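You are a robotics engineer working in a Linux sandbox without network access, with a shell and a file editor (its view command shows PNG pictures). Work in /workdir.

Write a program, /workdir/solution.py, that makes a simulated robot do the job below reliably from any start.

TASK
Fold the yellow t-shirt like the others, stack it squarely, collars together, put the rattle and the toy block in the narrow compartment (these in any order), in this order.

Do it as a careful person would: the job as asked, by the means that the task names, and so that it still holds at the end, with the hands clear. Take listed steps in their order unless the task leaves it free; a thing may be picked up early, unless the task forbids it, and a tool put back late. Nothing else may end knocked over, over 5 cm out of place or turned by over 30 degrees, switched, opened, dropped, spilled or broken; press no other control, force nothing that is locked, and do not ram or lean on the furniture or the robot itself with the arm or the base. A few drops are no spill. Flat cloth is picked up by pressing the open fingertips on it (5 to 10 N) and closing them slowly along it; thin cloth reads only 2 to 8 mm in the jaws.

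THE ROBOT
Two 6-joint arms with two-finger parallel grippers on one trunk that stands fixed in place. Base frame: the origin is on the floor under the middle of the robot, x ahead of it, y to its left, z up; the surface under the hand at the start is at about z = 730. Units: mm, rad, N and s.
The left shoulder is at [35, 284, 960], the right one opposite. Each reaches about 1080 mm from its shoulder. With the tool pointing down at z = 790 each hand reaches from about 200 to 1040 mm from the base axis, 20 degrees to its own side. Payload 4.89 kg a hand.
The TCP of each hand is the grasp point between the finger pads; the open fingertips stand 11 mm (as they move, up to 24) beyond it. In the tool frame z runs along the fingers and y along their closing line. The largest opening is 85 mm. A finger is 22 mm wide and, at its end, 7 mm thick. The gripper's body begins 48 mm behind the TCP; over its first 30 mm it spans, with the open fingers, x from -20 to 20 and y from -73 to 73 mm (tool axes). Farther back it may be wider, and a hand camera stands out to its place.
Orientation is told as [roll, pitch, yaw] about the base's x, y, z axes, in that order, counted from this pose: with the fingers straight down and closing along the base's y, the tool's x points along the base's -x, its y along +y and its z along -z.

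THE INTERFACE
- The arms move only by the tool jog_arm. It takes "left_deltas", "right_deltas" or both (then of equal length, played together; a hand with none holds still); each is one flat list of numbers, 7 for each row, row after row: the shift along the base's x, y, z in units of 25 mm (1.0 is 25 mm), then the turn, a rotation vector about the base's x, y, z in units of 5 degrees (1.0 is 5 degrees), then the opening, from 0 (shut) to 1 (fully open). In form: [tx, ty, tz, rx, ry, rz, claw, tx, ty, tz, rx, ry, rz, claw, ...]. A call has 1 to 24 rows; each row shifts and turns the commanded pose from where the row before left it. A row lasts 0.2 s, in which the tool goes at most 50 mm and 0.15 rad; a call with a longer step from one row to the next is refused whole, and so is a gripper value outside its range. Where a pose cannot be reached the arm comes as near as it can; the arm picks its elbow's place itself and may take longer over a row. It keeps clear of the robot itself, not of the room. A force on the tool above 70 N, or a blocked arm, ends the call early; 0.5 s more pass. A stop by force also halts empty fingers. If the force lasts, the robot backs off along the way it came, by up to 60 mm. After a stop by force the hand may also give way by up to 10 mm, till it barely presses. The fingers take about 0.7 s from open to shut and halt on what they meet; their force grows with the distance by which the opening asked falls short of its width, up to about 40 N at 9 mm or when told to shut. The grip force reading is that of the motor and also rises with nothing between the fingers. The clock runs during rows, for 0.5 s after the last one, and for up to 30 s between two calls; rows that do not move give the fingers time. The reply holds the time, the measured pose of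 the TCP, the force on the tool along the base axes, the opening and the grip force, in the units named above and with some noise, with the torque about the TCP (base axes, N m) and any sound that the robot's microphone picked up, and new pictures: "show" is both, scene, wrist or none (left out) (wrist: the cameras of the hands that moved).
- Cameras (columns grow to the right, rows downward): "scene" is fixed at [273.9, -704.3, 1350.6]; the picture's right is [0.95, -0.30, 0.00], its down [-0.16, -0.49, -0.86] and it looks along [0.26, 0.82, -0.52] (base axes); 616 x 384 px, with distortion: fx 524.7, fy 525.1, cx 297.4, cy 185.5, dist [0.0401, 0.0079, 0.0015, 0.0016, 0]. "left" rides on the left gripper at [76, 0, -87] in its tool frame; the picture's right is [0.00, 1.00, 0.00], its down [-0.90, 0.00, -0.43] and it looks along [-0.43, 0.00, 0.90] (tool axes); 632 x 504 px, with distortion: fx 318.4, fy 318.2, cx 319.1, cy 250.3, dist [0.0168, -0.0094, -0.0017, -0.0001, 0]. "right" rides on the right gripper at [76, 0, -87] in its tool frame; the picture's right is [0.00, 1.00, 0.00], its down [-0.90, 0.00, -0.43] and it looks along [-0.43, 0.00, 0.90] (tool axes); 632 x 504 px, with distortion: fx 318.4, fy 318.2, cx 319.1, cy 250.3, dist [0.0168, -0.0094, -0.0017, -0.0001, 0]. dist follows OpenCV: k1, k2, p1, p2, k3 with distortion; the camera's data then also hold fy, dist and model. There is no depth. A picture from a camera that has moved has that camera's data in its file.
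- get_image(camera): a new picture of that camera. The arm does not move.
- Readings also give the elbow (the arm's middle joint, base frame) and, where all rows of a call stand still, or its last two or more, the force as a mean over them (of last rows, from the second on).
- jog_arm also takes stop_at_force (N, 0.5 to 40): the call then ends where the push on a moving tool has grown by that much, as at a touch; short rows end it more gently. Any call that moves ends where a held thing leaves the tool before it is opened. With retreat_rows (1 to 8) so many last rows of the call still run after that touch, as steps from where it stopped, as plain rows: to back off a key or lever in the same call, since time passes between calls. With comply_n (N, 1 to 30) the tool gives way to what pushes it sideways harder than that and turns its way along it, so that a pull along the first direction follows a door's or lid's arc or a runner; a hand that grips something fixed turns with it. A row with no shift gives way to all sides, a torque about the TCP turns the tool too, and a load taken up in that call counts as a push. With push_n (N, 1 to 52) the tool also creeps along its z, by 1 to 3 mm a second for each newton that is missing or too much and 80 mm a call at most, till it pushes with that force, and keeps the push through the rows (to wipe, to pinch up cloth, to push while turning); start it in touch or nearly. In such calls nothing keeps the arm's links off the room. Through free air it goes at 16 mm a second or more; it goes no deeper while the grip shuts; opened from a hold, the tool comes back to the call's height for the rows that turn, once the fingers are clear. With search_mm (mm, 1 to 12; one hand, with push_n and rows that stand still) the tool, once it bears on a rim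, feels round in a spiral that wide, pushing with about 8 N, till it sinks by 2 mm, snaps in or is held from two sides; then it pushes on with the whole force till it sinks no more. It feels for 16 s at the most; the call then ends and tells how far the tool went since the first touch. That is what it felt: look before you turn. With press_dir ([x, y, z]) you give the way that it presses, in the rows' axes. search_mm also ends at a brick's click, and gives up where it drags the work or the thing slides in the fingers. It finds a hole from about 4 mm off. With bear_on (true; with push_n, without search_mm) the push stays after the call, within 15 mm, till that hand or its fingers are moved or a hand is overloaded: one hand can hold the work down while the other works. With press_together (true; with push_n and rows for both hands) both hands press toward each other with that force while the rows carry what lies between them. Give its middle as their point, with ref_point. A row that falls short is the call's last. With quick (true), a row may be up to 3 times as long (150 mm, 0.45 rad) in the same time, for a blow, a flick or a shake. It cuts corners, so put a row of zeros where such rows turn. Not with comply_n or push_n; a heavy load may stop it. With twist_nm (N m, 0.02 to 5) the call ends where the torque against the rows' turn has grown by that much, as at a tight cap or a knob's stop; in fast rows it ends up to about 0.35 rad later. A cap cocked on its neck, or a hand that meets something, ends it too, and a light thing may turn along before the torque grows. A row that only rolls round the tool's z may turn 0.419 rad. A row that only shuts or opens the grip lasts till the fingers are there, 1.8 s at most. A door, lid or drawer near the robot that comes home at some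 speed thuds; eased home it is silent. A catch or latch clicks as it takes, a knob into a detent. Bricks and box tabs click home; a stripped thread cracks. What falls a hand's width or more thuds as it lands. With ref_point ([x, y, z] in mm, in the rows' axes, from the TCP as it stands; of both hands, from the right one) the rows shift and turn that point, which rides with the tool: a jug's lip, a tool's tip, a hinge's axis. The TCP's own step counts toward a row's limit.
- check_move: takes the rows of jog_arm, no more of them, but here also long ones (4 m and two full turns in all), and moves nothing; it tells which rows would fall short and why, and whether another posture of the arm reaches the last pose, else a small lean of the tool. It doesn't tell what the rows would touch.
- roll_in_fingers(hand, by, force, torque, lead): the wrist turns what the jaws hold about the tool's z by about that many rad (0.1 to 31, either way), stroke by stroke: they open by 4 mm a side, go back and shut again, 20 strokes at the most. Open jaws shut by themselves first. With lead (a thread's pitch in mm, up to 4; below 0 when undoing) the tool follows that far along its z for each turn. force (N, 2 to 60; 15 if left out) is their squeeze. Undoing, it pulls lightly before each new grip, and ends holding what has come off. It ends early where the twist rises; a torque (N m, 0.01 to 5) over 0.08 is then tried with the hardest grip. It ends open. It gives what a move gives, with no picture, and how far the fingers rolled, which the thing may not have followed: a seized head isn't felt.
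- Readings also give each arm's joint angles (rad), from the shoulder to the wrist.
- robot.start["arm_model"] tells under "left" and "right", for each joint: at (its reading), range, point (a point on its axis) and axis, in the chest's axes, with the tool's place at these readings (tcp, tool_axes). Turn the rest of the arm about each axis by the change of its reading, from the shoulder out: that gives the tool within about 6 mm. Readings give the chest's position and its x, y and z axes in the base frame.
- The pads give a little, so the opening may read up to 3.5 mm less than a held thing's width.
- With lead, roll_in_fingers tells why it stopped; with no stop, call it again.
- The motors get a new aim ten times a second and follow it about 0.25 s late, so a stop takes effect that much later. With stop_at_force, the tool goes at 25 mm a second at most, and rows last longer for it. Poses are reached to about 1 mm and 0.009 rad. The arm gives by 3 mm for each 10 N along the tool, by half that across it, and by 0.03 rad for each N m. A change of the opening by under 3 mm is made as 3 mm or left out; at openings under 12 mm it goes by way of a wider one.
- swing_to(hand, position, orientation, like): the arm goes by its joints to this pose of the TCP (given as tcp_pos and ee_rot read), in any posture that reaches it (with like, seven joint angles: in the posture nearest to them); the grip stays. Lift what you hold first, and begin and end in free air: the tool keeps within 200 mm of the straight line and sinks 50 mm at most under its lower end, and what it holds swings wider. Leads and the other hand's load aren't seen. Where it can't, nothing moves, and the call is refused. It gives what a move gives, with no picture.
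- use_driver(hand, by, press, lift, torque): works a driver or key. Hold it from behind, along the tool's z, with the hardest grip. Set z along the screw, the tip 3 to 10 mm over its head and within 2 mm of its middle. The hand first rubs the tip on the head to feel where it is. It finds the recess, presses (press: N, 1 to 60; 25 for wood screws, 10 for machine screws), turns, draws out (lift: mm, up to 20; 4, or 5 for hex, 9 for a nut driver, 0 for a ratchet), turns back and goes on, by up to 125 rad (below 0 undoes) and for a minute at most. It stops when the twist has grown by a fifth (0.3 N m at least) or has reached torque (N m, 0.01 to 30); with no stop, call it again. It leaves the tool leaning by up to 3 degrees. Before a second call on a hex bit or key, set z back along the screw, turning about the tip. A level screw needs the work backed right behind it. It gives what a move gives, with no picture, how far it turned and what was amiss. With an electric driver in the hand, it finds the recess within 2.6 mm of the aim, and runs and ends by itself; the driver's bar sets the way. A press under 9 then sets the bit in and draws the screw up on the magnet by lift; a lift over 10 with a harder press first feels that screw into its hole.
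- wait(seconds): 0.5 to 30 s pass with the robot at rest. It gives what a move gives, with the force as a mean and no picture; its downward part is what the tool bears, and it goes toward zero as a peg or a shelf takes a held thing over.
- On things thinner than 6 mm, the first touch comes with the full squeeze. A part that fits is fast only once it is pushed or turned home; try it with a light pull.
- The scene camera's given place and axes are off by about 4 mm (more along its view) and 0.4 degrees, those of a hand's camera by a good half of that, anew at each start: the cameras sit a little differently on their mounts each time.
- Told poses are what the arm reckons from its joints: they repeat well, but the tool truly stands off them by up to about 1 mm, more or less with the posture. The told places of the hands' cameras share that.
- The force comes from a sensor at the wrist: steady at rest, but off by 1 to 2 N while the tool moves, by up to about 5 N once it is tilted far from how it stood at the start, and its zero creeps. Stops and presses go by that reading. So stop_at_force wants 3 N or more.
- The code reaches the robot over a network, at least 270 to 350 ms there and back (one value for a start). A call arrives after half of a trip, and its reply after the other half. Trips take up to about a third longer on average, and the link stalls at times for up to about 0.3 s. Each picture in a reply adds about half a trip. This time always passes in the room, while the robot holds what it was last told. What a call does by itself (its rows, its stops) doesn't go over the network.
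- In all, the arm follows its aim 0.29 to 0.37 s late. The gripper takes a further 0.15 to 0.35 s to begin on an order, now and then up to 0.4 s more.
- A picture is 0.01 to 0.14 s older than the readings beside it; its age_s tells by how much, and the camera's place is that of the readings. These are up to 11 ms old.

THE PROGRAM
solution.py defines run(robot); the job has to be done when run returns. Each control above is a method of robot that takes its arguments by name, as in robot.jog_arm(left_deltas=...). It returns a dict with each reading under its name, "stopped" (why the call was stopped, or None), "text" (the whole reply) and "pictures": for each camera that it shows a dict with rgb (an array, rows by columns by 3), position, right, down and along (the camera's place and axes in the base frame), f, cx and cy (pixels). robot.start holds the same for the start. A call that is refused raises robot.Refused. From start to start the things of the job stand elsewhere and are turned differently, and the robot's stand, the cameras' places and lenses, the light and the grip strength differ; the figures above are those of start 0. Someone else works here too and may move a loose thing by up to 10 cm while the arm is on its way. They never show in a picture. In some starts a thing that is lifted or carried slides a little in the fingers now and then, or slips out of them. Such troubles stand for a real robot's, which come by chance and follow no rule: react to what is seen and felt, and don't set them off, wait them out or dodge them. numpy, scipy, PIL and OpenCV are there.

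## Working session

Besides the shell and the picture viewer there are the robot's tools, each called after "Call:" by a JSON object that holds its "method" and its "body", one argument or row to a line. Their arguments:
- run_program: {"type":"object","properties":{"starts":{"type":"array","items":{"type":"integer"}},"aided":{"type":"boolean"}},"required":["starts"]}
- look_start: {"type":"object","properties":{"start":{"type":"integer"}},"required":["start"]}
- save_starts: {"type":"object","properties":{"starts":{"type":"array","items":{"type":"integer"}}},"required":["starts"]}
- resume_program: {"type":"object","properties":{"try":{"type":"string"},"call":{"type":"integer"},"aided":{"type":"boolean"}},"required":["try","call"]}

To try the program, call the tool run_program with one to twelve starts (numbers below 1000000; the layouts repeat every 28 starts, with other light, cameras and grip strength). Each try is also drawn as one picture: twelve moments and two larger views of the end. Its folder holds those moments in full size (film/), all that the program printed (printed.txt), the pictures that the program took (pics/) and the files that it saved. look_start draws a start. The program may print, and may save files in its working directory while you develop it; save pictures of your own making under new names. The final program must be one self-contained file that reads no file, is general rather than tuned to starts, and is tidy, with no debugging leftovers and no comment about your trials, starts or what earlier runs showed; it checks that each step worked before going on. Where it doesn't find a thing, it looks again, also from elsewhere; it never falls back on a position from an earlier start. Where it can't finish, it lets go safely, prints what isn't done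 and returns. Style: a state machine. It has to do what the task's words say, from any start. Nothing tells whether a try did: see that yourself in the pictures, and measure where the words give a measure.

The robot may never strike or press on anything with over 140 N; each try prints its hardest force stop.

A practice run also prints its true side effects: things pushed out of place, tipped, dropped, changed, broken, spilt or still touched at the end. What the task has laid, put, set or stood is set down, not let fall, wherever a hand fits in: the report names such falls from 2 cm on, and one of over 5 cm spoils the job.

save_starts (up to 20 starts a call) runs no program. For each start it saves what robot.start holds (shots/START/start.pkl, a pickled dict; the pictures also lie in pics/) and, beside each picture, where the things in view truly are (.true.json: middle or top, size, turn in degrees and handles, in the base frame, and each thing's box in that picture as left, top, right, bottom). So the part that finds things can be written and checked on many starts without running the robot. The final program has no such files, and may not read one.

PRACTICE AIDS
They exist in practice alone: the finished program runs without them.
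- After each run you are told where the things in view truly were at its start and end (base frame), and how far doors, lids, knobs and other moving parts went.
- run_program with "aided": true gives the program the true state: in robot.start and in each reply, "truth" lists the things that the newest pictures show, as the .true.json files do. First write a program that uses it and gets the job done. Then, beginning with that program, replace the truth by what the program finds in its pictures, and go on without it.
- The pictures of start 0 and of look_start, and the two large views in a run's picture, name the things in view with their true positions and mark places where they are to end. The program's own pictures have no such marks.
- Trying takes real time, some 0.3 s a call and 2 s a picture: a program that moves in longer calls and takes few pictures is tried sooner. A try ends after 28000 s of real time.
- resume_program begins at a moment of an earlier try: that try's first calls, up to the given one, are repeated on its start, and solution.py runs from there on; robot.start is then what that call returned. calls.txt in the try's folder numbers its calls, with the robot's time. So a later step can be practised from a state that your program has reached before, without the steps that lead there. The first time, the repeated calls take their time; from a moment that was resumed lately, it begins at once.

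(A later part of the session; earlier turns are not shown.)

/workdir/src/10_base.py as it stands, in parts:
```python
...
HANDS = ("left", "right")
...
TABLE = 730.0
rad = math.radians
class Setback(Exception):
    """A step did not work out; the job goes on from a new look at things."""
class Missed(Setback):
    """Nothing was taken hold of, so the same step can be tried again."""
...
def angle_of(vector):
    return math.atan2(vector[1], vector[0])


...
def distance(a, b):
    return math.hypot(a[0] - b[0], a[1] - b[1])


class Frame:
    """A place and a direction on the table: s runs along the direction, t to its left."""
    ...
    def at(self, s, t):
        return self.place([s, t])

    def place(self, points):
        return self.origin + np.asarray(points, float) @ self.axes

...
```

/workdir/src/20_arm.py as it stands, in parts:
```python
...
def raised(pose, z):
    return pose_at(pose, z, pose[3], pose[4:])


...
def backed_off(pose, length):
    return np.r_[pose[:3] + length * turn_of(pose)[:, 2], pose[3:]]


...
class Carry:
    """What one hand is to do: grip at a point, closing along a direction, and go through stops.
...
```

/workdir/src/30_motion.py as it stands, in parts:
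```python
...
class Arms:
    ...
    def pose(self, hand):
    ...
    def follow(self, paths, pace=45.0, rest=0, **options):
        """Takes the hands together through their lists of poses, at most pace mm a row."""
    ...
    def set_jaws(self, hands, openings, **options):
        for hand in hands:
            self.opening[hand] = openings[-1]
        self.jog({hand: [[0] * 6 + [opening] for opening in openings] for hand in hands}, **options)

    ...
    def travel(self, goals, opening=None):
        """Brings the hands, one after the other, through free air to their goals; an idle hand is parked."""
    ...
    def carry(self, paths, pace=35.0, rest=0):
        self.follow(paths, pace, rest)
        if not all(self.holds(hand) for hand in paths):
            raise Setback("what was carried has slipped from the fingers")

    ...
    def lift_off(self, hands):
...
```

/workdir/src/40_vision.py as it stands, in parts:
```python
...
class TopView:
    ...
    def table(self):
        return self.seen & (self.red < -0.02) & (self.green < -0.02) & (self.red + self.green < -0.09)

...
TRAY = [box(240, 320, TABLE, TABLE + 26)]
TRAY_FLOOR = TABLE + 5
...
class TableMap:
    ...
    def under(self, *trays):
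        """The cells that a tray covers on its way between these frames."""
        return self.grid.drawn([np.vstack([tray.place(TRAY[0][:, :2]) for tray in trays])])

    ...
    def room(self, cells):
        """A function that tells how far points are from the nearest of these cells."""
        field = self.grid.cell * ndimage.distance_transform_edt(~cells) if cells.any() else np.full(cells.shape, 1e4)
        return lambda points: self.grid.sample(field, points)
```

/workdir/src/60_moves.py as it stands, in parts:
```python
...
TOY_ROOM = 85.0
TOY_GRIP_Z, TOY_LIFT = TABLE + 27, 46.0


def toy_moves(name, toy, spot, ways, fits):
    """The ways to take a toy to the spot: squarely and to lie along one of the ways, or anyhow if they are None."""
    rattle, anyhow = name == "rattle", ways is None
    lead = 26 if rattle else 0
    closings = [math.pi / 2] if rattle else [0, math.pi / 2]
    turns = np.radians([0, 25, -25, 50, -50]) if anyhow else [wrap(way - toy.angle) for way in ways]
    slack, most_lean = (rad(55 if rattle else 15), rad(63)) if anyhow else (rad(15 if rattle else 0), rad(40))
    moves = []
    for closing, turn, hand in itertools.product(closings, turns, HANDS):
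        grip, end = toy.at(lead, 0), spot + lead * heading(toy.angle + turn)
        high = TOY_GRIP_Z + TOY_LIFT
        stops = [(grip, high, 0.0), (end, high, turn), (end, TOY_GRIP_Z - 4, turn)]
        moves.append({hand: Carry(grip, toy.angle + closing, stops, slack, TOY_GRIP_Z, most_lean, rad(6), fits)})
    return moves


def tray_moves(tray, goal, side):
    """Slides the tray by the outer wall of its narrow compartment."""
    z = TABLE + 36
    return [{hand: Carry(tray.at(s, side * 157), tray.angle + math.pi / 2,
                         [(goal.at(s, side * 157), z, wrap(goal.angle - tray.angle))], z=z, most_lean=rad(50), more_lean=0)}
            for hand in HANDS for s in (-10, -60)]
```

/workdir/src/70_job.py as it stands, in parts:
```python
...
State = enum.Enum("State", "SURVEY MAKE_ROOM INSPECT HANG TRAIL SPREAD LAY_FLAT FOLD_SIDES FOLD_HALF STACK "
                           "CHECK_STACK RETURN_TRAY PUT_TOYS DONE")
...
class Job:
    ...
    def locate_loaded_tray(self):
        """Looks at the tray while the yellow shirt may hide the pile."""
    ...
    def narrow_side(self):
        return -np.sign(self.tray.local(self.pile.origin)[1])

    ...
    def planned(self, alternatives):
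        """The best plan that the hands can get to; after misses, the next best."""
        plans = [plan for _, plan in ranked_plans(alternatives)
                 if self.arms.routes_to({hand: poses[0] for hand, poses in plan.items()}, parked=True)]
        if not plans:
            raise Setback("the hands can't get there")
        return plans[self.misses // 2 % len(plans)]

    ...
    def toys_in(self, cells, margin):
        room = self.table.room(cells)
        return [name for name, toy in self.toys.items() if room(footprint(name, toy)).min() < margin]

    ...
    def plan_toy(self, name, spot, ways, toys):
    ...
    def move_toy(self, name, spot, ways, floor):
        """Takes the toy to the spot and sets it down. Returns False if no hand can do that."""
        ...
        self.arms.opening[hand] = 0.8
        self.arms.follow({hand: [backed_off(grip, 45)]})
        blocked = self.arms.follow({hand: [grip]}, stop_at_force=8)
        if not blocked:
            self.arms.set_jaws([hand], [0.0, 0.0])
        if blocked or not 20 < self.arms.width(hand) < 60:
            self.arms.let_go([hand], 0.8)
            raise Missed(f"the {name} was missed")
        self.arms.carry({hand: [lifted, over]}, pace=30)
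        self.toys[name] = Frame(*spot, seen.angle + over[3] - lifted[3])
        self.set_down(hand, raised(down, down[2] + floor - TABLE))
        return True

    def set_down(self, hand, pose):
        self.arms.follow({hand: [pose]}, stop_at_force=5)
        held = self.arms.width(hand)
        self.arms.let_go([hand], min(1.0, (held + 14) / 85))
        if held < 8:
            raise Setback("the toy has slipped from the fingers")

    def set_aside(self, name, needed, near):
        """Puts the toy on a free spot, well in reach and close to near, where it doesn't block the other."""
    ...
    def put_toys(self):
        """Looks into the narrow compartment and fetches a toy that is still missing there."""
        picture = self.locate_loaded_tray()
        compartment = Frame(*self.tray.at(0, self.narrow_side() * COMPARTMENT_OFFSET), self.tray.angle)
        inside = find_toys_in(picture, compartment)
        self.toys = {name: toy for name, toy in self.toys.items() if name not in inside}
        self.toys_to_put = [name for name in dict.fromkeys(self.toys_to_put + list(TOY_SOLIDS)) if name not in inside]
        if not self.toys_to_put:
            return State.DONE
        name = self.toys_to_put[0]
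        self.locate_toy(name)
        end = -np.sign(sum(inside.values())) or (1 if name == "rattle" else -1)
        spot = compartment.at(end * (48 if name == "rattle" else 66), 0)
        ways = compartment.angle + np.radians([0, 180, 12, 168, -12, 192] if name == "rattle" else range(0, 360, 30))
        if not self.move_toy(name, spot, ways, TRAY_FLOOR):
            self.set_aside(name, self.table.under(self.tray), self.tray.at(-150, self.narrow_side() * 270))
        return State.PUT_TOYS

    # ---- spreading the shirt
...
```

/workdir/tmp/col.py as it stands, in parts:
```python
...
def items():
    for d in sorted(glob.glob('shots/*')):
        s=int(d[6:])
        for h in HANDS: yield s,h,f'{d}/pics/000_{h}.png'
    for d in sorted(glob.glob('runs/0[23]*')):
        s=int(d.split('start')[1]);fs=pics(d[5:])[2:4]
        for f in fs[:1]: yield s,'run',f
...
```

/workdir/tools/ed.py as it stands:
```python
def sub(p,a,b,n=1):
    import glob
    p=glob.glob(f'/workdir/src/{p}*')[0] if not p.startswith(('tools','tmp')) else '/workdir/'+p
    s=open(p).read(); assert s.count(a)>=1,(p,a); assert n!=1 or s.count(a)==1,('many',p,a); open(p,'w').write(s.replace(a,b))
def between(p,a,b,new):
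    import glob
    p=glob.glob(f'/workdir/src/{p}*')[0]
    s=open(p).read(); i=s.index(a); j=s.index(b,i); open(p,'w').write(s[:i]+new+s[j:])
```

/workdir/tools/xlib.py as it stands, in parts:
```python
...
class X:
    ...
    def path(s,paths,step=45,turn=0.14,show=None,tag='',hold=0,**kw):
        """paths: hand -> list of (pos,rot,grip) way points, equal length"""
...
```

Call:
{"method": "run_program", "body": {
  "starts": [393],
  "aided": true
}}

```text
start 393: the program ran to its end; ended at 211 s after 96 calls; force stops 0; side effects: none; picture: runs/035_start393/film.png
truly, at the start (base frame, mm): baby t-shirt middle [628.0, -180.0, 753.0], its own corners (two of the hem, then the upper outer ends) [[680.0, -128.0, 765.0], [672.0, -279.0, 732.0], [531.0, -189.0, 731.0], [664.0, -107.0, 757.0]], the middle of its top edge [678.0, -117.0, 732.0], 25% lying open; rattle middle [1045.0, 66.0, 748.0], turned -5.0 degrees; narrow compartment top [864.0, 0.0, 735.0], turned -89.0 degrees; toy block middle [849.0, 222.0, 750.0], turned 108.0 degrees; folded baby t-shirt middle [869.0, -162.0, 765.0], turned -88.0 degrees; folded baby t-shirt middle [865.0, -159.0, 745.0], turned -91.0 degrees; napkin middle [613.0, 548.0, 748.0], its own corners [[639.0, 569.0, 731.0], [676.0, 503.0, 769.0], [611.0, 511.0, 781.0], [596.0, 637.0, 731.0]], 15% lying open; gift tray middle [865.0, -110.0, 743.0], turned -89.0 degrees
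truly, at the end (base frame, mm): baby t-shirt middle [628.0, -180.0, 753.0], its own corners (two of the hem, then the upper outer ends) [[680.0, -128.0, 765.0], [672.0, -279.0, 732.0], [531.0, -189.0, 731.0], [664.0, -107.0, 757.0]], the middle of its top edge [678.0, -117.0, 732.0], 25% lying open; rattle middle [918.0, -3.0, 753.0], turned -90.0 degrees; narrow compartment top [864.0, 0.0, 735.0], turned -89.0 degrees; toy block middle [798.0, -5.0, 755.0], turned 91.0 degrees; napkin middle [613.0, 548.0, 748.0], its own corners [[639.0, 569.0, 731.0], [676.0, 503.0, 769.0], [611.0, 511.0, 781.0], [596.0, 637.0, 731.0]], 15% lying open
!! PUT_TOYS the toy block was missed
Not done: folding and stacking the shirt
```

```bash
cd /workdir; cat runs/035_start393/log.txt; ls runs/035_start393 runs/030_start393; cat runs/030_start393/calls.txt | sed -n 128,150p | cut -c1-260
```

```text
== SURVEY call 0 t=0 real 0
    truth [628.0, -180.0, 753.0] top 800.0 open 0.25 corners [[666.0, -284.0, 738.0], [699.0, -130.0, 732.0], [580.0, -103.0, 738.0], [522.0, -199.0, 733.0]]
    tray F(865 -113 1) pile F(867 -165 4) toys {'rattle': F(1043 62 266), 'toy block': F(850 220 18)} edges [ 484. 1179. -274.] None
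== PUT_TOYS call 14 t=28 real 19
  !! Missed the toy block was missed | line 1338
== PUT_TOYS call 27 t=60 real 37
    HELD grip t=92.6 rattle rel [ 5. 25. -9.] tilt 9 foot [725.0, 770.0] w42.0 F22.9
    carry left[1036 45 803 y131 l50] w42.0
    HELD lift t=94.5 rattle rel [ 5. 25. -9.] tilt 8 foot [771.0, 816.0] w42.0 F22.3
    carry left[870 89 803 y131 l50] w42.0
    HELD mid t=97.3 rattle rel [ 5. 24. -9.] tilt 8 foot [771.0, 816.0] w42.0 F22.9
    carry left[704 132 803 y132 l50] w42.0
    HELD over t=100.0 rattle rel [ 5. 24. -9.] tilt 8 foot [771.0, 817.0] w42.0 F22.8
== PUT_TOYS call 48 t=107 real 71
    HELD grip t=142.8 rattle rel [ 0. 29. -8.] tilt 9 foot [725.0, 770.0] w35.1 F22.9
    carry right[708 127 802 y90 l0] w35.1
    HELD lift t=144.7 rattle rel [ 0. 29. -8.] tilt 9 foot [771.0, 817.0] w35.1 F22.4
    carry right[797 63 804 y45 l2] w35.1
    HELD mid t=147.5 rattle rel [21. 20. -8.] tilt 8 foot [775.0, 817.0] w35.1 F22.7
    carry right[885 -3 802 y1 l3] w35.1
    HELD over t=150.2 rattle rel [30. -1. -7.] tilt 10 foot [773.0, 818.0] w35.1 F23.5
== PUT_TOYS call 70 t=157 real 107
    HELD grip t=181.8 toy block rel [ 1.  0. -8.] tilt 0 foot [730.0, 770.0] w39.9 F22.8
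    carry left[913 300 802 y11 l0] w39.9
    HELD lift t=183.7 toy block rel [ 0.  0. -8.] tilt 0 foot [775.0, 816.0] w39.9 F23.2
    carry left[856 148 803 y6 l0] w39.9
    HELD mid t=186.3 toy block rel [ 0. -1. -7.] tilt 0 foot [776.0, 816.0] w39.9 F22.9
    carry left[798 -5 803 y1 l0] w39.9
    HELD over t=189.0 toy block rel [ 0.  0. -7.] tilt 1 foot [775.0, 816.0] w39.9 F22.0
== PUT_TOYS call 92 t=196 real 141
end call 96 t=211 real 151
runs/030_start393:
calls.txt
film
film.png
log.txt
o00_inspect.png
o01_spread.png
o02_inspect.png
o03_inspect.png
o04_fold_sides.png
o05_fold_sides.png
o06_stack.png
o07_check_stack.png
pics
printed.txt
s000_SURVEY.bin
s014_MAKE_ROOM.bin
s030_INSPECT.bin
s033_HANG.bin
s039_SPREAD.bin
s048_INSPECT.bin
s051_LAY_FLAT.bin
s059_INSPECT.bin
s064_FOLD_SIDES.bin
s075_FOLD_SIDES.bin
s086_FOLD_HALF.bin
s094_STACK.bin
s119_CHECK_STACK.bin
s129_PUT_TOYS.bin
s129_RETURN_TRAY.bin
s143_PUT_TOYS.bin
s158_PUT_TOYS.bin
s173_PUT_TOYS.bin
solution.py
vF128.png
vL125.png

runs/035_start393:
calls.txt
film
film.png
h01_grip.png
h02_lift.png
h03_mid.png
h04_over.png
h05_grip.png
h06_lift.png
h07_mid.png
h08_over.png
h09_grip.png
h10_lift.png
h11_mid.png
h12_over.png
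log.txt
pics
printed.txt
s000_SURVEY.bin
s014_PUT_TOYS.bin
s027_PUT_TOYS.bin
s048_PUT_TOYS.bin
s070_PUT_TOYS.bin
s092_PUT_TOYS.bin
solution.py
128 385.3 s get_image
129 388.5 s jog_arm
130 392.0 s jog_arm
131 392.4 s get_image
132 396.2 s jog_arm
133 401.3 s jog_arm
134 401.6 s get_image
135 404.8 s jog_arm
136 405.2 s get_image
137 406.9 s jog_arm
138 409.6 s jog_arm
139 412.1 s jog_arm
140 415.1 s jog_arm
141 417.2 s jog_arm
142 419.1 s jog_arm
143 420.6 s jog_arm
144 425.7 s jog_arm
145 430.1 s jog_arm
146 430.5 s get_image
147 432.3 s jog_arm
148 432.6 s get_image
149 437.6 s jog_arm
150 442.9 s jog_arm
```

Call:
{"method": "run_program", "body": {
  "starts": [417,410,414,415,404,407],
  "aided": true
}}

```text
start 417: the program ran to its end; ended at 216 s after 103 calls; force stops 0; side effects: none; picture: runs/036_start417/film.png
truly, at the start (base frame, mm): baby t-shirt middle [508.0, -112.0, 753.0], its own corners (two of the hem, then the upper outer ends) [[550.0, -51.0, 765.0], [568.0, -202.0, 732.0], [414.0, -136.0, 731.0], [531.0, -34.0, 757.0]], the middle of its top edge [546.0, -41.0, 732.0], 25% lying open; rattle middle [891.0, 237.0, 748.0], turned -4.0 degrees; narrow compartment top [779.0, 10.0, 735.0], turned -88.0 degrees; toy block middle [791.0, 188.0, 750.0], turned -10.0 degrees; folded baby t-shirt middle [788.0, -151.0, 765.0], turned -87.0 degrees; folded baby t-shirt middle [785.0, -147.0, 745.0], turned -89.0 degrees; gift tray middle [783.0, -100.0, 743.0], turned -88.0 degrees; napkin middle [513.0, 598.0, 748.0], its own corners [[539.0, 619.0, 731.0], [576.0, 553.0, 769.0], [511.0, 561.0, 781.0], [496.0, 687.0, 731.0]], 15% lying open; square plate middle [750.0, 590.0, 738.0], turned -90.0 degrees
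truly, at the end (base frame, mm): baby t-shirt middle [508.0, -112.0, 753.0], its own corners (two of the hem, then the upper outer ends) [[550.0, -51.0, 765.0], [568.0, -202.0, 732.0], [414.0, -136.0, 731.0], [531.0, -34.0, 757.0]], the middle of its top edge [546.0, -41.0, 732.0], 25% lying open; rattle middle [824.0, 10.0, 753.0], turned 90.0 degrees; narrow compartment top [779.0, 10.0, 735.0], turned -88.0 degrees; toy block middle [711.0, 5.0, 755.0], turned -88.0 degrees; napkin middle [513.0, 598.0, 748.0], its own corners [[539.0, 619.0, 731.0], [576.0, 553.0, 769.0], [511.0, 561.0, 781.0], [496.0, 687.0, 731.0]], 15% lying open
!! PUT_TOYS the toy block was missed
!! PUT_TOYS a move was stopped: stopped in row 5 (left hand): the held thing left the tool; 
Not done: folding and stacking the shirt

start 410: the program ran to its end; ended at 134 s after 61 calls; force stops 0; side effects: none; picture: runs/036_start410/film.png
truly, at the start (base frame, mm): baby t-shirt middle [491.0, -214.0, 753.0], its own corners (two of the hem, then the upper outer ends) [[542.0, -160.0, 765.0], [538.0, -312.0, 732.0], [394.0, -225.0, 731.0], [525.0, -140.0, 757.0]], the middle of its top edge [539.0, -149.0, 732.0], 25% lying open; rattle middle [861.0, 56.0, 748.0], turned 16.0 degrees; narrow compartment top [749.0, -190.0, 735.0], turned -94.0 degrees; toy block middle [836.0, 171.0, 750.0], turned 3.0 degrees; folded baby t-shirt middle [741.0, -351.0, 765.0], turned -92.0 degrees; folded baby t-shirt middle [738.0, -351.0, 745.0], turned -95.0 degrees; gift tray middle [742.0, -300.0, 743.0], turned -94.0 degrees
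truly, at the end (base frame, mm): baby t-shirt middle [491.0, -214.0, 753.0], its own corners (two of the hem, then the upper outer ends) [[542.0, -160.0, 765.0], [538.0, -312.0, 732.0], [394.0, -225.0, 731.0], [525.0, -140.0, 757.0]], the middle of its top edge [539.0, -149.0, 732.0], 25% lying open; rattle middle [792.0, -196.0, 753.0], turned -107.0 degrees; narrow compartment top [749.0, -190.0, 735.0], turned -94.0 degrees; toy block middle [678.0, -189.0, 755.0], turned -94.0 degrees; tealight holder middle [420.0, 700.0, 741.0], turned -90.0 degrees; walnut block middle [535.0, 658.0, 745.0], turned -90.0 degrees; napkin middle [463.0, 448.0, 748.0], its own corners [[488.0, 469.0, 731.0], [526.0, 403.0, 769.0], [461.0, 411.0, 781.0], [446.0, 537.0, 731.0]], 15% lying open; folded baby t-shirt middle [741.0, -351.0, 765.0], turned -92.0 degrees; folded baby t-shirt middle [738.0, -351.0, 745.0], turned -95.0 degrees
Not done: folding and stacking the shirt

start 414: the program ran to its end; ended at 128 s after 61 calls; force stops 0; side effects: none; picture: runs/036_start414/film.png
truly, at the start (base frame, mm): baby t-shirt middle [340.0, -156.0, 753.0], its own corners (two of the hem, then the upper outer ends) [[390.0, -102.0, 765.0], [388.0, -253.0, 732.0], [243.0, -168.0, 731.0], [373.0, -82.0, 757.0]], the middle of its top edge [387.0, -91.0, 732.0], 25% lying open; rattle middle [573.0, 106.0, 748.0], turned -14.0 degrees; narrow compartment top [558.0, -56.0, 735.0], turned -92.0 degrees; toy block middle [803.0, 82.0, 750.0], turned -178.0 degrees; folded baby t-shirt middle [555.0, -217.0, 765.0], turned -91.0 degrees; folded baby t-shirt middle [551.0, -216.0, 745.0], turned -93.0 degrees; gift tray middle [554.0, -166.0, 743.0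], turned -92.0 degrees
truly, at the end (base frame, mm): baby t-shirt middle [340.0, -156.0, 753.0], its own corners (two of the hem, then the upper outer ends) [[390.0, -102.0, 765.0], [388.0, -253.0, 732.0], [243.0, -168.0, 731.0], [373.0, -82.0, 757.0]], the middle of its top edge [387.0, -91.0, 732.0], 25% lying open; rattle middle [602.0, -59.0, 753.0], turned 88.0 degrees; narrow compartment top [558.0, -56.0, 735.0], turned -92.0 degrees; toy block middle [491.0, -57.0, 755.0], turned 88.0 degrees; boxwood sprig middle [543.0, 740.0, 798.0], turned -90.0 degrees; napkin middle [313.0, 598.0, 748.0], its own corners [[339.0, 619.0, 731.0], [376.0, 553.0, 769.0], [311.0, 561.0, 781.0], [296.0, 687.0, 731.0]], 15% lying open; billy button flower middle [490.0, 773.0, 769.0], turned -90.0 degrees; pink spray rose middle [545.0, 803.0, 801.0], turned -90.0 degrees; walnut block middle [385.0, 808.0, 745.0], turned -90.0 degrees; stem vase middle [490.0, 838.0, 770.0], turned -90.0 degrees; folded baby t-shirt middle [555.0, -217.0, 765.0], turned -91.0 degrees; table number middle [545.0, 868.0, 788.0], turned -90.0 degrees; stem rack middle [515.0, 808.0, 745.0], turned -90.0 degrees; folded baby t-shirt middle [551.0, -216.0, 745.0], turned -93.0 degrees; square plate middle [550.0, 590.0, 738.0], turned -90.0 degrees; gift tray middle [554.0, -166.0, 743.0], turned -92.0 degrees
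Not done: folding and stacking the shirt

start 415: the program ran to its end; ended at 204 s after 96 calls; force stops 0; side effects: none; picture: runs/036_start415/film.png
truly, at the start (base frame, mm): baby t-shirt middle [526.0, -37.0, 753.0], its own corners (two of the hem, then the upper outer ends) [[571.0, 22.0, 765.0], [583.0, -129.0, 732.0], [431.0, -58.0, 731.0], [552.0, 40.0, 757.0]], the middle of its top edge [567.0, 33.0, 732.0], 25% lying open; rattle middle [912.0, 212.0, 748.0], turned 27.0 degrees; narrow compartment top [827.0, -11.0, 735.0], turned -92.0 degrees; toy block middle [824.0, 414.0, 750.0], turned 41.0 degrees; square plate middle [750.0, 590.0, 738.0], turned -90.0 degrees; napkin middle [513.0, 598.0, 748.0], its own corners [[539.0, 619.0, 731.0], [576.0, 553.0, 769.0], [511.0, 561.0, 781.0], [496.0, 687.0, 731.0]], 15% lying open; folded baby t-shirt middle [824.0, -172.0, 765.0], turned -91.0 degrees; boxwood sprig middle [743.0, 740.0, 798.0], turned -90.0 degrees; folded baby t-shirt middle [820.0, -171.0, 745.0], turned -93.0 degrees
truly, at the end (base frame, mm): baby t-shirt middle [526.0, -37.0, 753.0], its own corners (two of the hem, then the upper outer ends) [[571.0, 22.0, 765.0], [583.0, -129.0, 732.0], [431.0, -58.0, 731.0], [552.0, 40.0, 757.0]], the middle of its top edge [567.0, 33.0, 732.0], 25% lying open; rattle middle [873.0, -13.0, 753.0], turned -95.0 degrees; narrow compartment top [827.0, -11.0, 735.0], turned -92.0 degrees; toy block middle [759.0, -7.0, 755.0], turned -2.0 degrees; napkin middle [513.0, 598.0, 748.0], its own corners [[539.0, 619.0, 731.0], [576.0, 553.0, 769.0], [511.0, 561.0, 781.0], [496.0, 687.0, 731.0]], 15% lying open; tealight holder middle [470.0, 850.0, 741.0],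 turned -90.0 degrees; walnut block middle [585.0, 808.0, 745.0], turned -90.0 degrees
!! PUT_TOYS a move was stopped: stopped in row 1 (left hand): the held thing left the tool; 
!! PUT_TOYS a move was stopped: stopped in row 1 (left hand): the held thing left the tool; 
Not done: folding and stacking the shirt

start 404: the program ran to its end; ended at 128 s after 60 calls; force stops 0; side effects: none; picture: runs/036_start404/film.png
truly, at the start (base frame, mm): baby t-shirt middle [471.0, -170.0, 753.0], its own corners (two of the hem, then the upper outer ends) [[530.0, -126.0, 765.0], [501.0, -274.0, 732.0], [374.0, -165.0, 731.0], [517.0, -103.0, 757.0]], the middle of its top edge [529.0, -114.0, 732.0], 25% lying open; rattle middle [848.0, 109.0, 748.0], turned -1.0 degrees; narrow compartment top [703.0, -49.0, 735.0], turned -82.0 degrees; toy block middle [719.0, 156.0, 750.0], turned -99.0 degrees; folded baby t-shirt middle [728.0, -208.0, 765.0], turned -81.0 degrees; folded baby t-shirt middle [726.0, -200.0, 745.0], turned -83.0 degrees; gift tray middle [718.0, -157.0, 743.0], turned -82.0 degrees; napkin middle [463.0, 548.0, 748.0], its own corners [[489.0, 569.0, 731.0], [526.0, 503.0, 769.0], [461.0, 511.0, 781.0], [446.0, 637.0, 731.0]], 15% lying open
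truly, at the end (base frame, mm): baby t-shirt middle [471.0, -170.0, 753.0], its own corners (two of the hem, then the upper outer ends) [[530.0, -126.0, 765.0], [501.0, -274.0, 732.0], [374.0, -165.0, 731.0], [517.0, -103.0, 757.0]], the middle of its top edge [529.0, -114.0, 732.0], 25% lying open; rattle middle [754.0, -44.0, 753.0], turned 96.0 degrees; narrow compartment top [703.0, -49.0, 735.0], turned -82.0 degrees; toy block middle [640.0, -62.0, 755.0], turned -172.0 degrees; napkin middle [463.0, 548.0, 748.0], its own corners [[489.0, 569.0, 731.0], [526.0, 503.0, 769.0], [461.0, 511.0, 781.0], [446.0, 637.0, 731.0]], 15% lying open
Not done: folding and stacking the shirt

start 407: the program ran to its end; ended at 128 s after 61 calls; force stops 0; side effects: none; picture: runs/036_start407/film.png
truly, at the start (base frame, mm): baby t-shirt middle [402.0, -219.0, 753.0], its own corners (two of the hem, then the upper outer ends) [[456.0, -168.0, 765.0], [443.0, -319.0, 732.0], [305.0, -223.0, 731.0], [441.0, -147.0, 757.0]], the middle of its top edge [454.0, -157.0, 732.0], 25% lying open; rattle middle [671.0, 202.0, 748.0], turned -47.0 degrees; narrow compartment top [655.0, -78.0, 735.0], turned -87.0 degrees; toy block middle [712.0, 76.0, 750.0], turned 113.0 degrees; folded baby t-shirt middle [666.0, -239.0, 765.0], turned -86.0 degrees; folded baby t-shirt middle [664.0, -234.0, 745.0], turned -88.0 degrees; gift tray middle [660.0, -188.0, 743.0], turned -87.0 degrees
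truly, at the end (base frame, mm): baby t-shirt middle [402.0, -219.0, 753.0], its own corners (two of the hem, then the upper outer ends) [[456.0, -168.0, 765.0], [443.0, -319.0, 732.0], [305.0, -223.0, 731.0], [441.0, -147.0, 757.0]], the middle of its top edge [454.0, -157.0, 732.0], 25% lying open; rattle middle [701.0, -75.0, 753.0], turned 93.0 degrees; narrow compartment top [655.0, -78.0, 735.0], turned -87.0 degrees; toy block middle [588.0, -81.0, 755.0], turned 93.0 degrees; tealight holder middle [370.0, 750.0, 741.0], turned -90.0 degrees; walnut block middle [485.0, 708.0, 745.0], turned -90.0 degrees; napkin middle [413.0, 498.0, 748.0], its own corners [[439.0, 519.0, 731.0], [476.0, 453.0, 769.0], [411.0, 461.0, 781.0], [396.0, 587.0, 731.0]], 15% lying open; billy button flower middle [590.0, 673.0, 769.0], turned -90.0 degrees; boxwood sprig middle [643.0, 640.0, 798.0], turned -90.0 degrees; stem vase middle [590.0, 738.0, 770.0], turned -90.0 degrees; folded baby t-shirt middle [666.0, -239.0, 765.0], turned -86.0 degrees; stem rack middle [615.0, 708.0, 745.0], turned -90.0 degrees; folded baby t-shirt middle [664.0, -234.0, 745.0], turned -88.0 degrees
Not done: folding and stacking the shirt
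```

```bash
cd /workdir; cat runs/036_start417/log.txt | cut -c1-420; cat runs/036_start415/log.txt | cut -c1-420; grep -h HELD runs/036_start4{10,14,04,07}/log.txt | grep over
```

```text
== SURVEY call 0 t=0 real 0
    truth [508.0, -112.0, 753.0] top 800.0 open 0.25 corners [[563.0, -207.0, 738.0], [569.0, -49.0, 732.0], [448.0, -43.0, 738.0], [406.0, -148.0, 733.0]]
    tray F(781 -102 1) pile F(784 -153 5) toys {'rattle': F(890 233 268), 'toy block': F(790 186 80)} edges [ 384. 1075. -264.] None
== PUT_TOYS call 14 t=28 real 24
  !! Missed the toy block was missed | line 1338
== PUT_TOYS call 27 t=61 real 48
    HELD grip t=90.4 rattle rel [ 4. 27. -9.] tilt 8 foot [726.0, 770.0] w40.8 F25.8
    HELD grip t=90.4 toy block rel [-55.  21.  -7.] tilt 0 foot [730.0, 770.0] w40.8 F25.8
    carry left[888 209 803 y-63 l0] w40.8
    HELD lift t=92.5 rattle rel [ 4. 28. -9.] tilt 8 foot [771.0, 817.0] w40.8 F26.1
    HELD lift t=92.5 toy block rel [-56.  22. -53.] tilt 0 foot [730.0, 770.0] w40.8 F26.1
    carry left[752 173 803 y-63 l0] w40.8
    HELD mid t=95.0 rattle rel [  3.  28. -10.] tilt 9 foot [771.0, 816.0] w40.8 F26.0
    TEXT clock: 97.8 | left_tcp_pos: [614.6, 136.1, 803.0] | left_ee_rot: [0.0, 0.002, -1.103] | left_contact_force: [0.0, 0.4, -0.2] | left_ft_torque: [-0.05, -0.01, 0.02] | left_gripper_width: 29.6 | left_gripper_force: 0.0 | left_joint angles: [0.257, 0.565, 0.0, 1.777, 2.342, 1.573, -0.846] | left_elbow: [279.1, 354.9, 1319.0] | right_tcp_pos: [399.9, -420.9, 1030.3] | right_ee_rot: [0.009, 0.0, -0.002] | right_c
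    carry left[615 136 803 y-63 l0] w29.6
  !! Setback a move was stopped: stopped in row 5 (left hand): the held thing left the tool; the commanded pose is now the measured one | line 1339
== PUT_TOYS call 47 t=104 real 86
    HELD grip t=130.9 toy block rel [ 1. -0. -7.] tilt 0 foot [730.0, 770.0] w40.0 F27.0
    carry left[831 229 803 y-13 l0] w40.0
    HELD lift t=132.9 toy block rel [ 1. -0. -7.] tilt 0 foot [776.0, 816.0] w40.0 F27.1
    carry left[772 118 803 y-50 l0] w40.0
    HELD mid t=135.6 toy block rel [ 0. -1. -8.] tilt 1 foot [775.0, 815.0] w40.0 F27.0
    carry left[710 7 803 y-88 l0] w40.0
    HELD over t=138.4 toy block rel [-0. -1. -7.] tilt 0 foot [776.0, 816.0] w40.0 F27.0
== PUT_TOYS call 68 t=146 real 117
    HELD grip t=188.5 rattle rel [-24.  11.  -9.] tilt 10 foot [725.0, 771.0] w35.9 F27.0
    carry left[646 195 803 y-21 l0] w35.9
    HELD lift t=190.5 rattle rel [-24.  11. -10.] tilt 10 foot [771.0, 816.0] w35.9 F26.5
    carry left[749 103 803 y-9 l0] w35.9
    HELD mid t=193.1 rattle rel [-26.   6. -10.] tilt 10 foot [770.0, 816.0] w35.9 F27.2
    carry left[850 10 803 y2 l0] w35.9
    HELD over t=195.6 rattle rel [-26.   0. -10.] tilt 10 foot [771.0, 816.0] w35.9 F26.9
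== PUT_TOYS call 99 t=203 real 160
end call 103 t=216 real 169
== SURVEY call 0 t=0 real 0
    truth [526.0, -37.0, 753.0] top 800.0 open 0.25 corners [[577.0, -134.0, 738.0], [590.0, 23.0, 732.0], [469.0, 34.0, 738.0], [423.0, -69.0, 733.0]]
    tray F(822 -119 -2) pile F(822 -172 0) toys {'rattle': F(915 217 298), 'toy block': F(826 416 40)} edges [ 384. 1091. -284.] None
== PUT_TOYS call 14 t=27 real 23
    HELD grip t=56.3 toy block rel [-0. -1. -7.] tilt 0 foot [730.0, 770.0] w40.1 F28.7
    carry left[824 415 803 y42 l0] w40.1
    HELD lift t=58.2 toy block rel [-1. -1. -8.] tilt 0 foot [775.0, 815.0] w40.1 F29.1
    carry left[792 204 802 y20 l1] w40.1
    HELD mid t=61.4 toy block rel [-1. -1. -8.] tilt 1 foot [774.0, 815.0] w40.1 F28.6
    carry left[760 -8 804 y-2 l0] w40.1
    HELD over t=64.5 toy block rel [-2. -0. -7.] tilt 0 foot [776.0, 817.0] w40.1 F28.5
== PUT_TOYS call 35 t=72 real 61
    HELD grip t=100.2 rattle rel [-13.  25.  -9.] tilt 8 foot [725.0, 770.0] w35.5 F28.1
    carry left[925 189 804 y-62 l0] w35.3
    HELD lift t=102.1 rattle rel [-14.  27. -56.] tilt 9 foot [725.0, 770.0] w35.3 F0.0
    TEXT clock: 103.6 | left_tcp_pos: [924.3, 186.1, 803.0] | left_ee_rot: [0.002, -0.002, -1.117] | left_contact_force: [-0.4, 0.1, 0.3] | left_ft_torque: [-0.02, -0.04, 0.01] | left_gripper_width: 0.0 | left_gripper_force: 21.7 | left_joint angles: [0.113, 1.213, 0.0, 0.522, 1.737, 1.571, -1.004] | left_elbow: [455.0, 367.9, 1109.0] | right_tcp_pos: [399.6, -419.8, 1029.7] | right_ee_rot: [0.002, 0.002, 0.002] | ri
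    carry left[924 186 803 y-64 l0] w0.0
  !! Setback a move was stopped: stopped in row 1 (left hand): the held thing left the tool; the commanded pose is now the measured one | line 1338
== PUT_TOYS call 52 t=108 real 90
    HELD grip t=137.7 rattle rel [-14.  25.  -8.] tilt 8 foot [725.0, 770.0] w35.3 F29.0
    carry left[924 193 804 y-61 l0] w35.3
    HELD lift t=139.7 rattle rel [-13.  25.  -8.] tilt 8 foot [774.0, 818.0] w35.3 F28.5
    carry left[886 90 802 y-122 l0] w29.3
    HELD mid t=143.0 rattle rel [ 16.  26. -54.] tilt 9 foot [725.0, 770.0] w29.3 F0.7
    TEXT clock: 144.3 | left_tcp_pos: [886.5, 89.6, 802.1] | left_ee_rot: [-0.006, -0.002, -2.144] | left_contact_force: [-0.3, 0.4, -0.3] | left_ft_torque: [-0.06, -0.02, 0.0] | left_gripper_width: 0.0 | left_gripper_force: 23.6 | left_joint angles: [0.229, 1.197, 0.0, 0.555, 1.747, 1.571, -1.915] | left_elbow: [444.0, 323.0, 1115.0] | right_tcp_pos: [399.4, -419.2, 1030.4] | right_ee_rot: [0.0, 0.002, 0.002] | righ
    carry left[886 90 802 y-123 l0] w0.0
  !! Setback a move was stopped: stopped in row 1 (left hand): the held thing left the tool; the commanded pose is now the measured one | line 1338
== PUT_TOYS call 71 t=148 real 119
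    HELD grip t=177.6 rattle rel [14. 20. -9.] tilt 10 foot [725.0, 771.0] w35.5 F28.3
    carry left[889 91 803 y61 l0] w35.5
    HELD lift t=179.5 rattle rel [13. 21. -9.] tilt 10 foot [771.0, 817.0] w35.5 F28.6
    carry left[869 40 803 y29 l0] w35.5
    HELD mid t=182.0 rattle rel [22. 12. -9.] tilt 10 foot [771.0, 817.0] w35.5 F27.9
    carry left[848 -12 802 y-3 l0] w35.5
    HELD over t=184.5 rattle rel [24. -2. -9.] tilt 10 foot [770.0, 816.0] w35.5 F28.3
== PUT_TOYS call 92 t=192 real 150
end call 96 t=204 real 157
    HELD over t=65.6 toy block rel [ 0. -2. -6.] tilt 0 foot [777.0, 817.0] w40.0 F29.9
    HELD over t=111.1 rattle rel [25. -7. -6.] tilt 9 foot [773.0, 821.0] w35.6 F29.4
    HELD over t=64.0 toy block rel [ 0. -2. -7.] tilt 0 foot [776.0, 816.0] w40.0 F26.7
    HELD over t=110.4 rattle rel [-28.   1. -10.] tilt 9 foot [770.0, 815.0] w35.6 F27.2
    HELD over t=61.9 toy block rel [ 0. -1. -7.] tilt 0 foot [776.0, 816.0] w40.0 F43.0
    HELD over t=108.1 rattle rel [-25.  -3. -10.] tilt 7 foot [772.0, 816.0] w35.5 F42.7
    HELD over t=68.0 toy block rel [-0. -0. -8.] tilt 0 foot [776.0, 816.0] w40.0 F39.8
    HELD over t=110.2 rattle rel [-27.  -2. -12.] tilt 10 foot [766.0, 816.0] w35.2 F40.0
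```

```bash
cd /workdir; mkdir -p bak && cp -r src bak/src_0940; python3 - <<'E'
import sys; sys.path.insert(0,'tools')
from ed import *
sub('70','''        self.arms.carry({hand: [lifted, over]}, pace=30)
        self.toys[name] = Frame(*spot, seen.angle + over[3] - lifted[3])
        self.set_down(hand, raised(down, down[2] + floor - TABLE))
        return True
''','''        self.carry_toy(name, hand, lifted, over)
        self.set_down(hand, raised(down, down[2] + floor - TABLE))
        return True

    def carry_toy(self, name, hand, lifted, over):
        """Carries the toy low, and by feel near the tray: it may have sunk in the fingers."""
        way = np.linspace(lifted, over, 25)
        near_tray = self.table.room(self.table.under(self.tray))(way[:, :2]) < 75
        turned = way[np.argmax(near_tray) if near_tray.any() else -1]
        turned[3] = over[3]
        in_hand = Frame(*lifted[[0, 1, 3]]).local(self.toys[name].origin)
        angle = self.toys[name].angle - lifted[3]
        try:
            self.arms.carry({hand: [lifted, turned]}, pace=30)
            if near_tray.any() and self.arms.follow({hand: [over]}, pace=25, stop_at_force=4):
                self.arms.carry({hand: [turned]}, pace=30)
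                self.set_down(hand, raised(turned, TOY_GRIP_Z - 4))
                raise Setback(f"the {name} met something on its way")
        finally:
            here = Frame(*self.arms.pose(hand)[[0, 1, 3]])
            self.toys[name] = Frame(*here.place(in_hand), here.angle + angle)
''')
sub('70','''        if not self.move_toy(name, spot, ways, TRAY_FLOOR):
            self.set_aside(name, self.table.under(self.tray), self.tray.at(-150, self.narrow_side() * 270))
        return State.PUT_TOYS
''','''        if self.move_toy(name, spot, ways, TRAY_FLOOR):
            return State.PUT_TOYS
        toy = self.toys[name]
        if name in self.toys_in(self.table.under(self.tray), 45) and not self.plan_toy(name, toy.origin, None, self.toys):
            self.rake_from_tray(name)
        else:
            self.set_aside(name, self.table.under(self.tray), self.tray.at(-150, self.narrow_side() * 270))
        return State.PUT_TOYS

    def rake_from_tray(self, name):
        """Pushes a toy away from the tray's wall, where the fingers don't fit round it."""
        (hand, (hover, start, end)), = self.planned(rake_moves(name, self.toys[name], self.tray)).items()
        self.arms.travel({hand: hover}, opening=0.0)
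        self.arms.follow({hand: [backed_off(start, 35)]})
        blocked = self.arms.follow({hand: [start]}, stop_at_force=5) or self.arms.follow({hand: [end]}, stop_at_force=8)
        self.arms.lift_off([hand])
        self.arms.set_jaws([hand], [1.0])
        if blocked:
            raise Missed(f"the {name} can't be pushed clear of the tray")
''')
sub('70','''        picture = self.locate_loaded_tray()
        compartment =''','''        picture = self.locate_loaded_tray()
        if distance(self.tray.origin, self.tray_home.origin) > 35 and self.visits[State.RETURN_TRAY] < 8:
            return State.RETURN_TRAY
        compartment =''')
sub('60','''    lead = 26 if rattle else 0
''','''    lead = GRIP_LEAD[name]
''')
sub('60','''TOY_GRIP_Z, TOY_LIFT = TABLE + 27, 46.0
''','''TOY_GRIP_Z, TOY_LIFT = TABLE + 27, 46.0
GRIP_LEAD = {"rattle": 26.0, "toy block": 0.0}
''')
sub('60','''def tray_moves(''','''def rake_moves(name, toy, tray):
    """Sweeps the shut fingers just over the tray's wall, outwards against the toy."""
    z, half = TABLE + 53, TRAY[0][:, :2].max(0)
    local = tray.local(toy.at(GRIP_LEAD[name], 0))
    outward = np.sign(local) * np.eye(2)[np.argmax(np.abs(local) - half)]
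    wall = local - outward * (outward @ local - np.abs(outward) @ half)
    start, end = tray.place(wall - 13 * outward), tray.place(wall + 48 * outward)
    return [{hand: Carry(start, angle_of(end - start), [(end, z)], rad(15), z, rad(50), rad(6))} for hand in HANDS]


def tray_moves(''')
E
grep -n "opening\[hand\] == 0" src/*.py
```

```text
src/30_motion.py:15:        return self.opening[hand] == 0 and self.width(hand) > self.empty_width[hand] + 0.55
src/70_job.py:521:        hands = [hand for hand in HANDS if self.arms.opening[hand] == 0]
```

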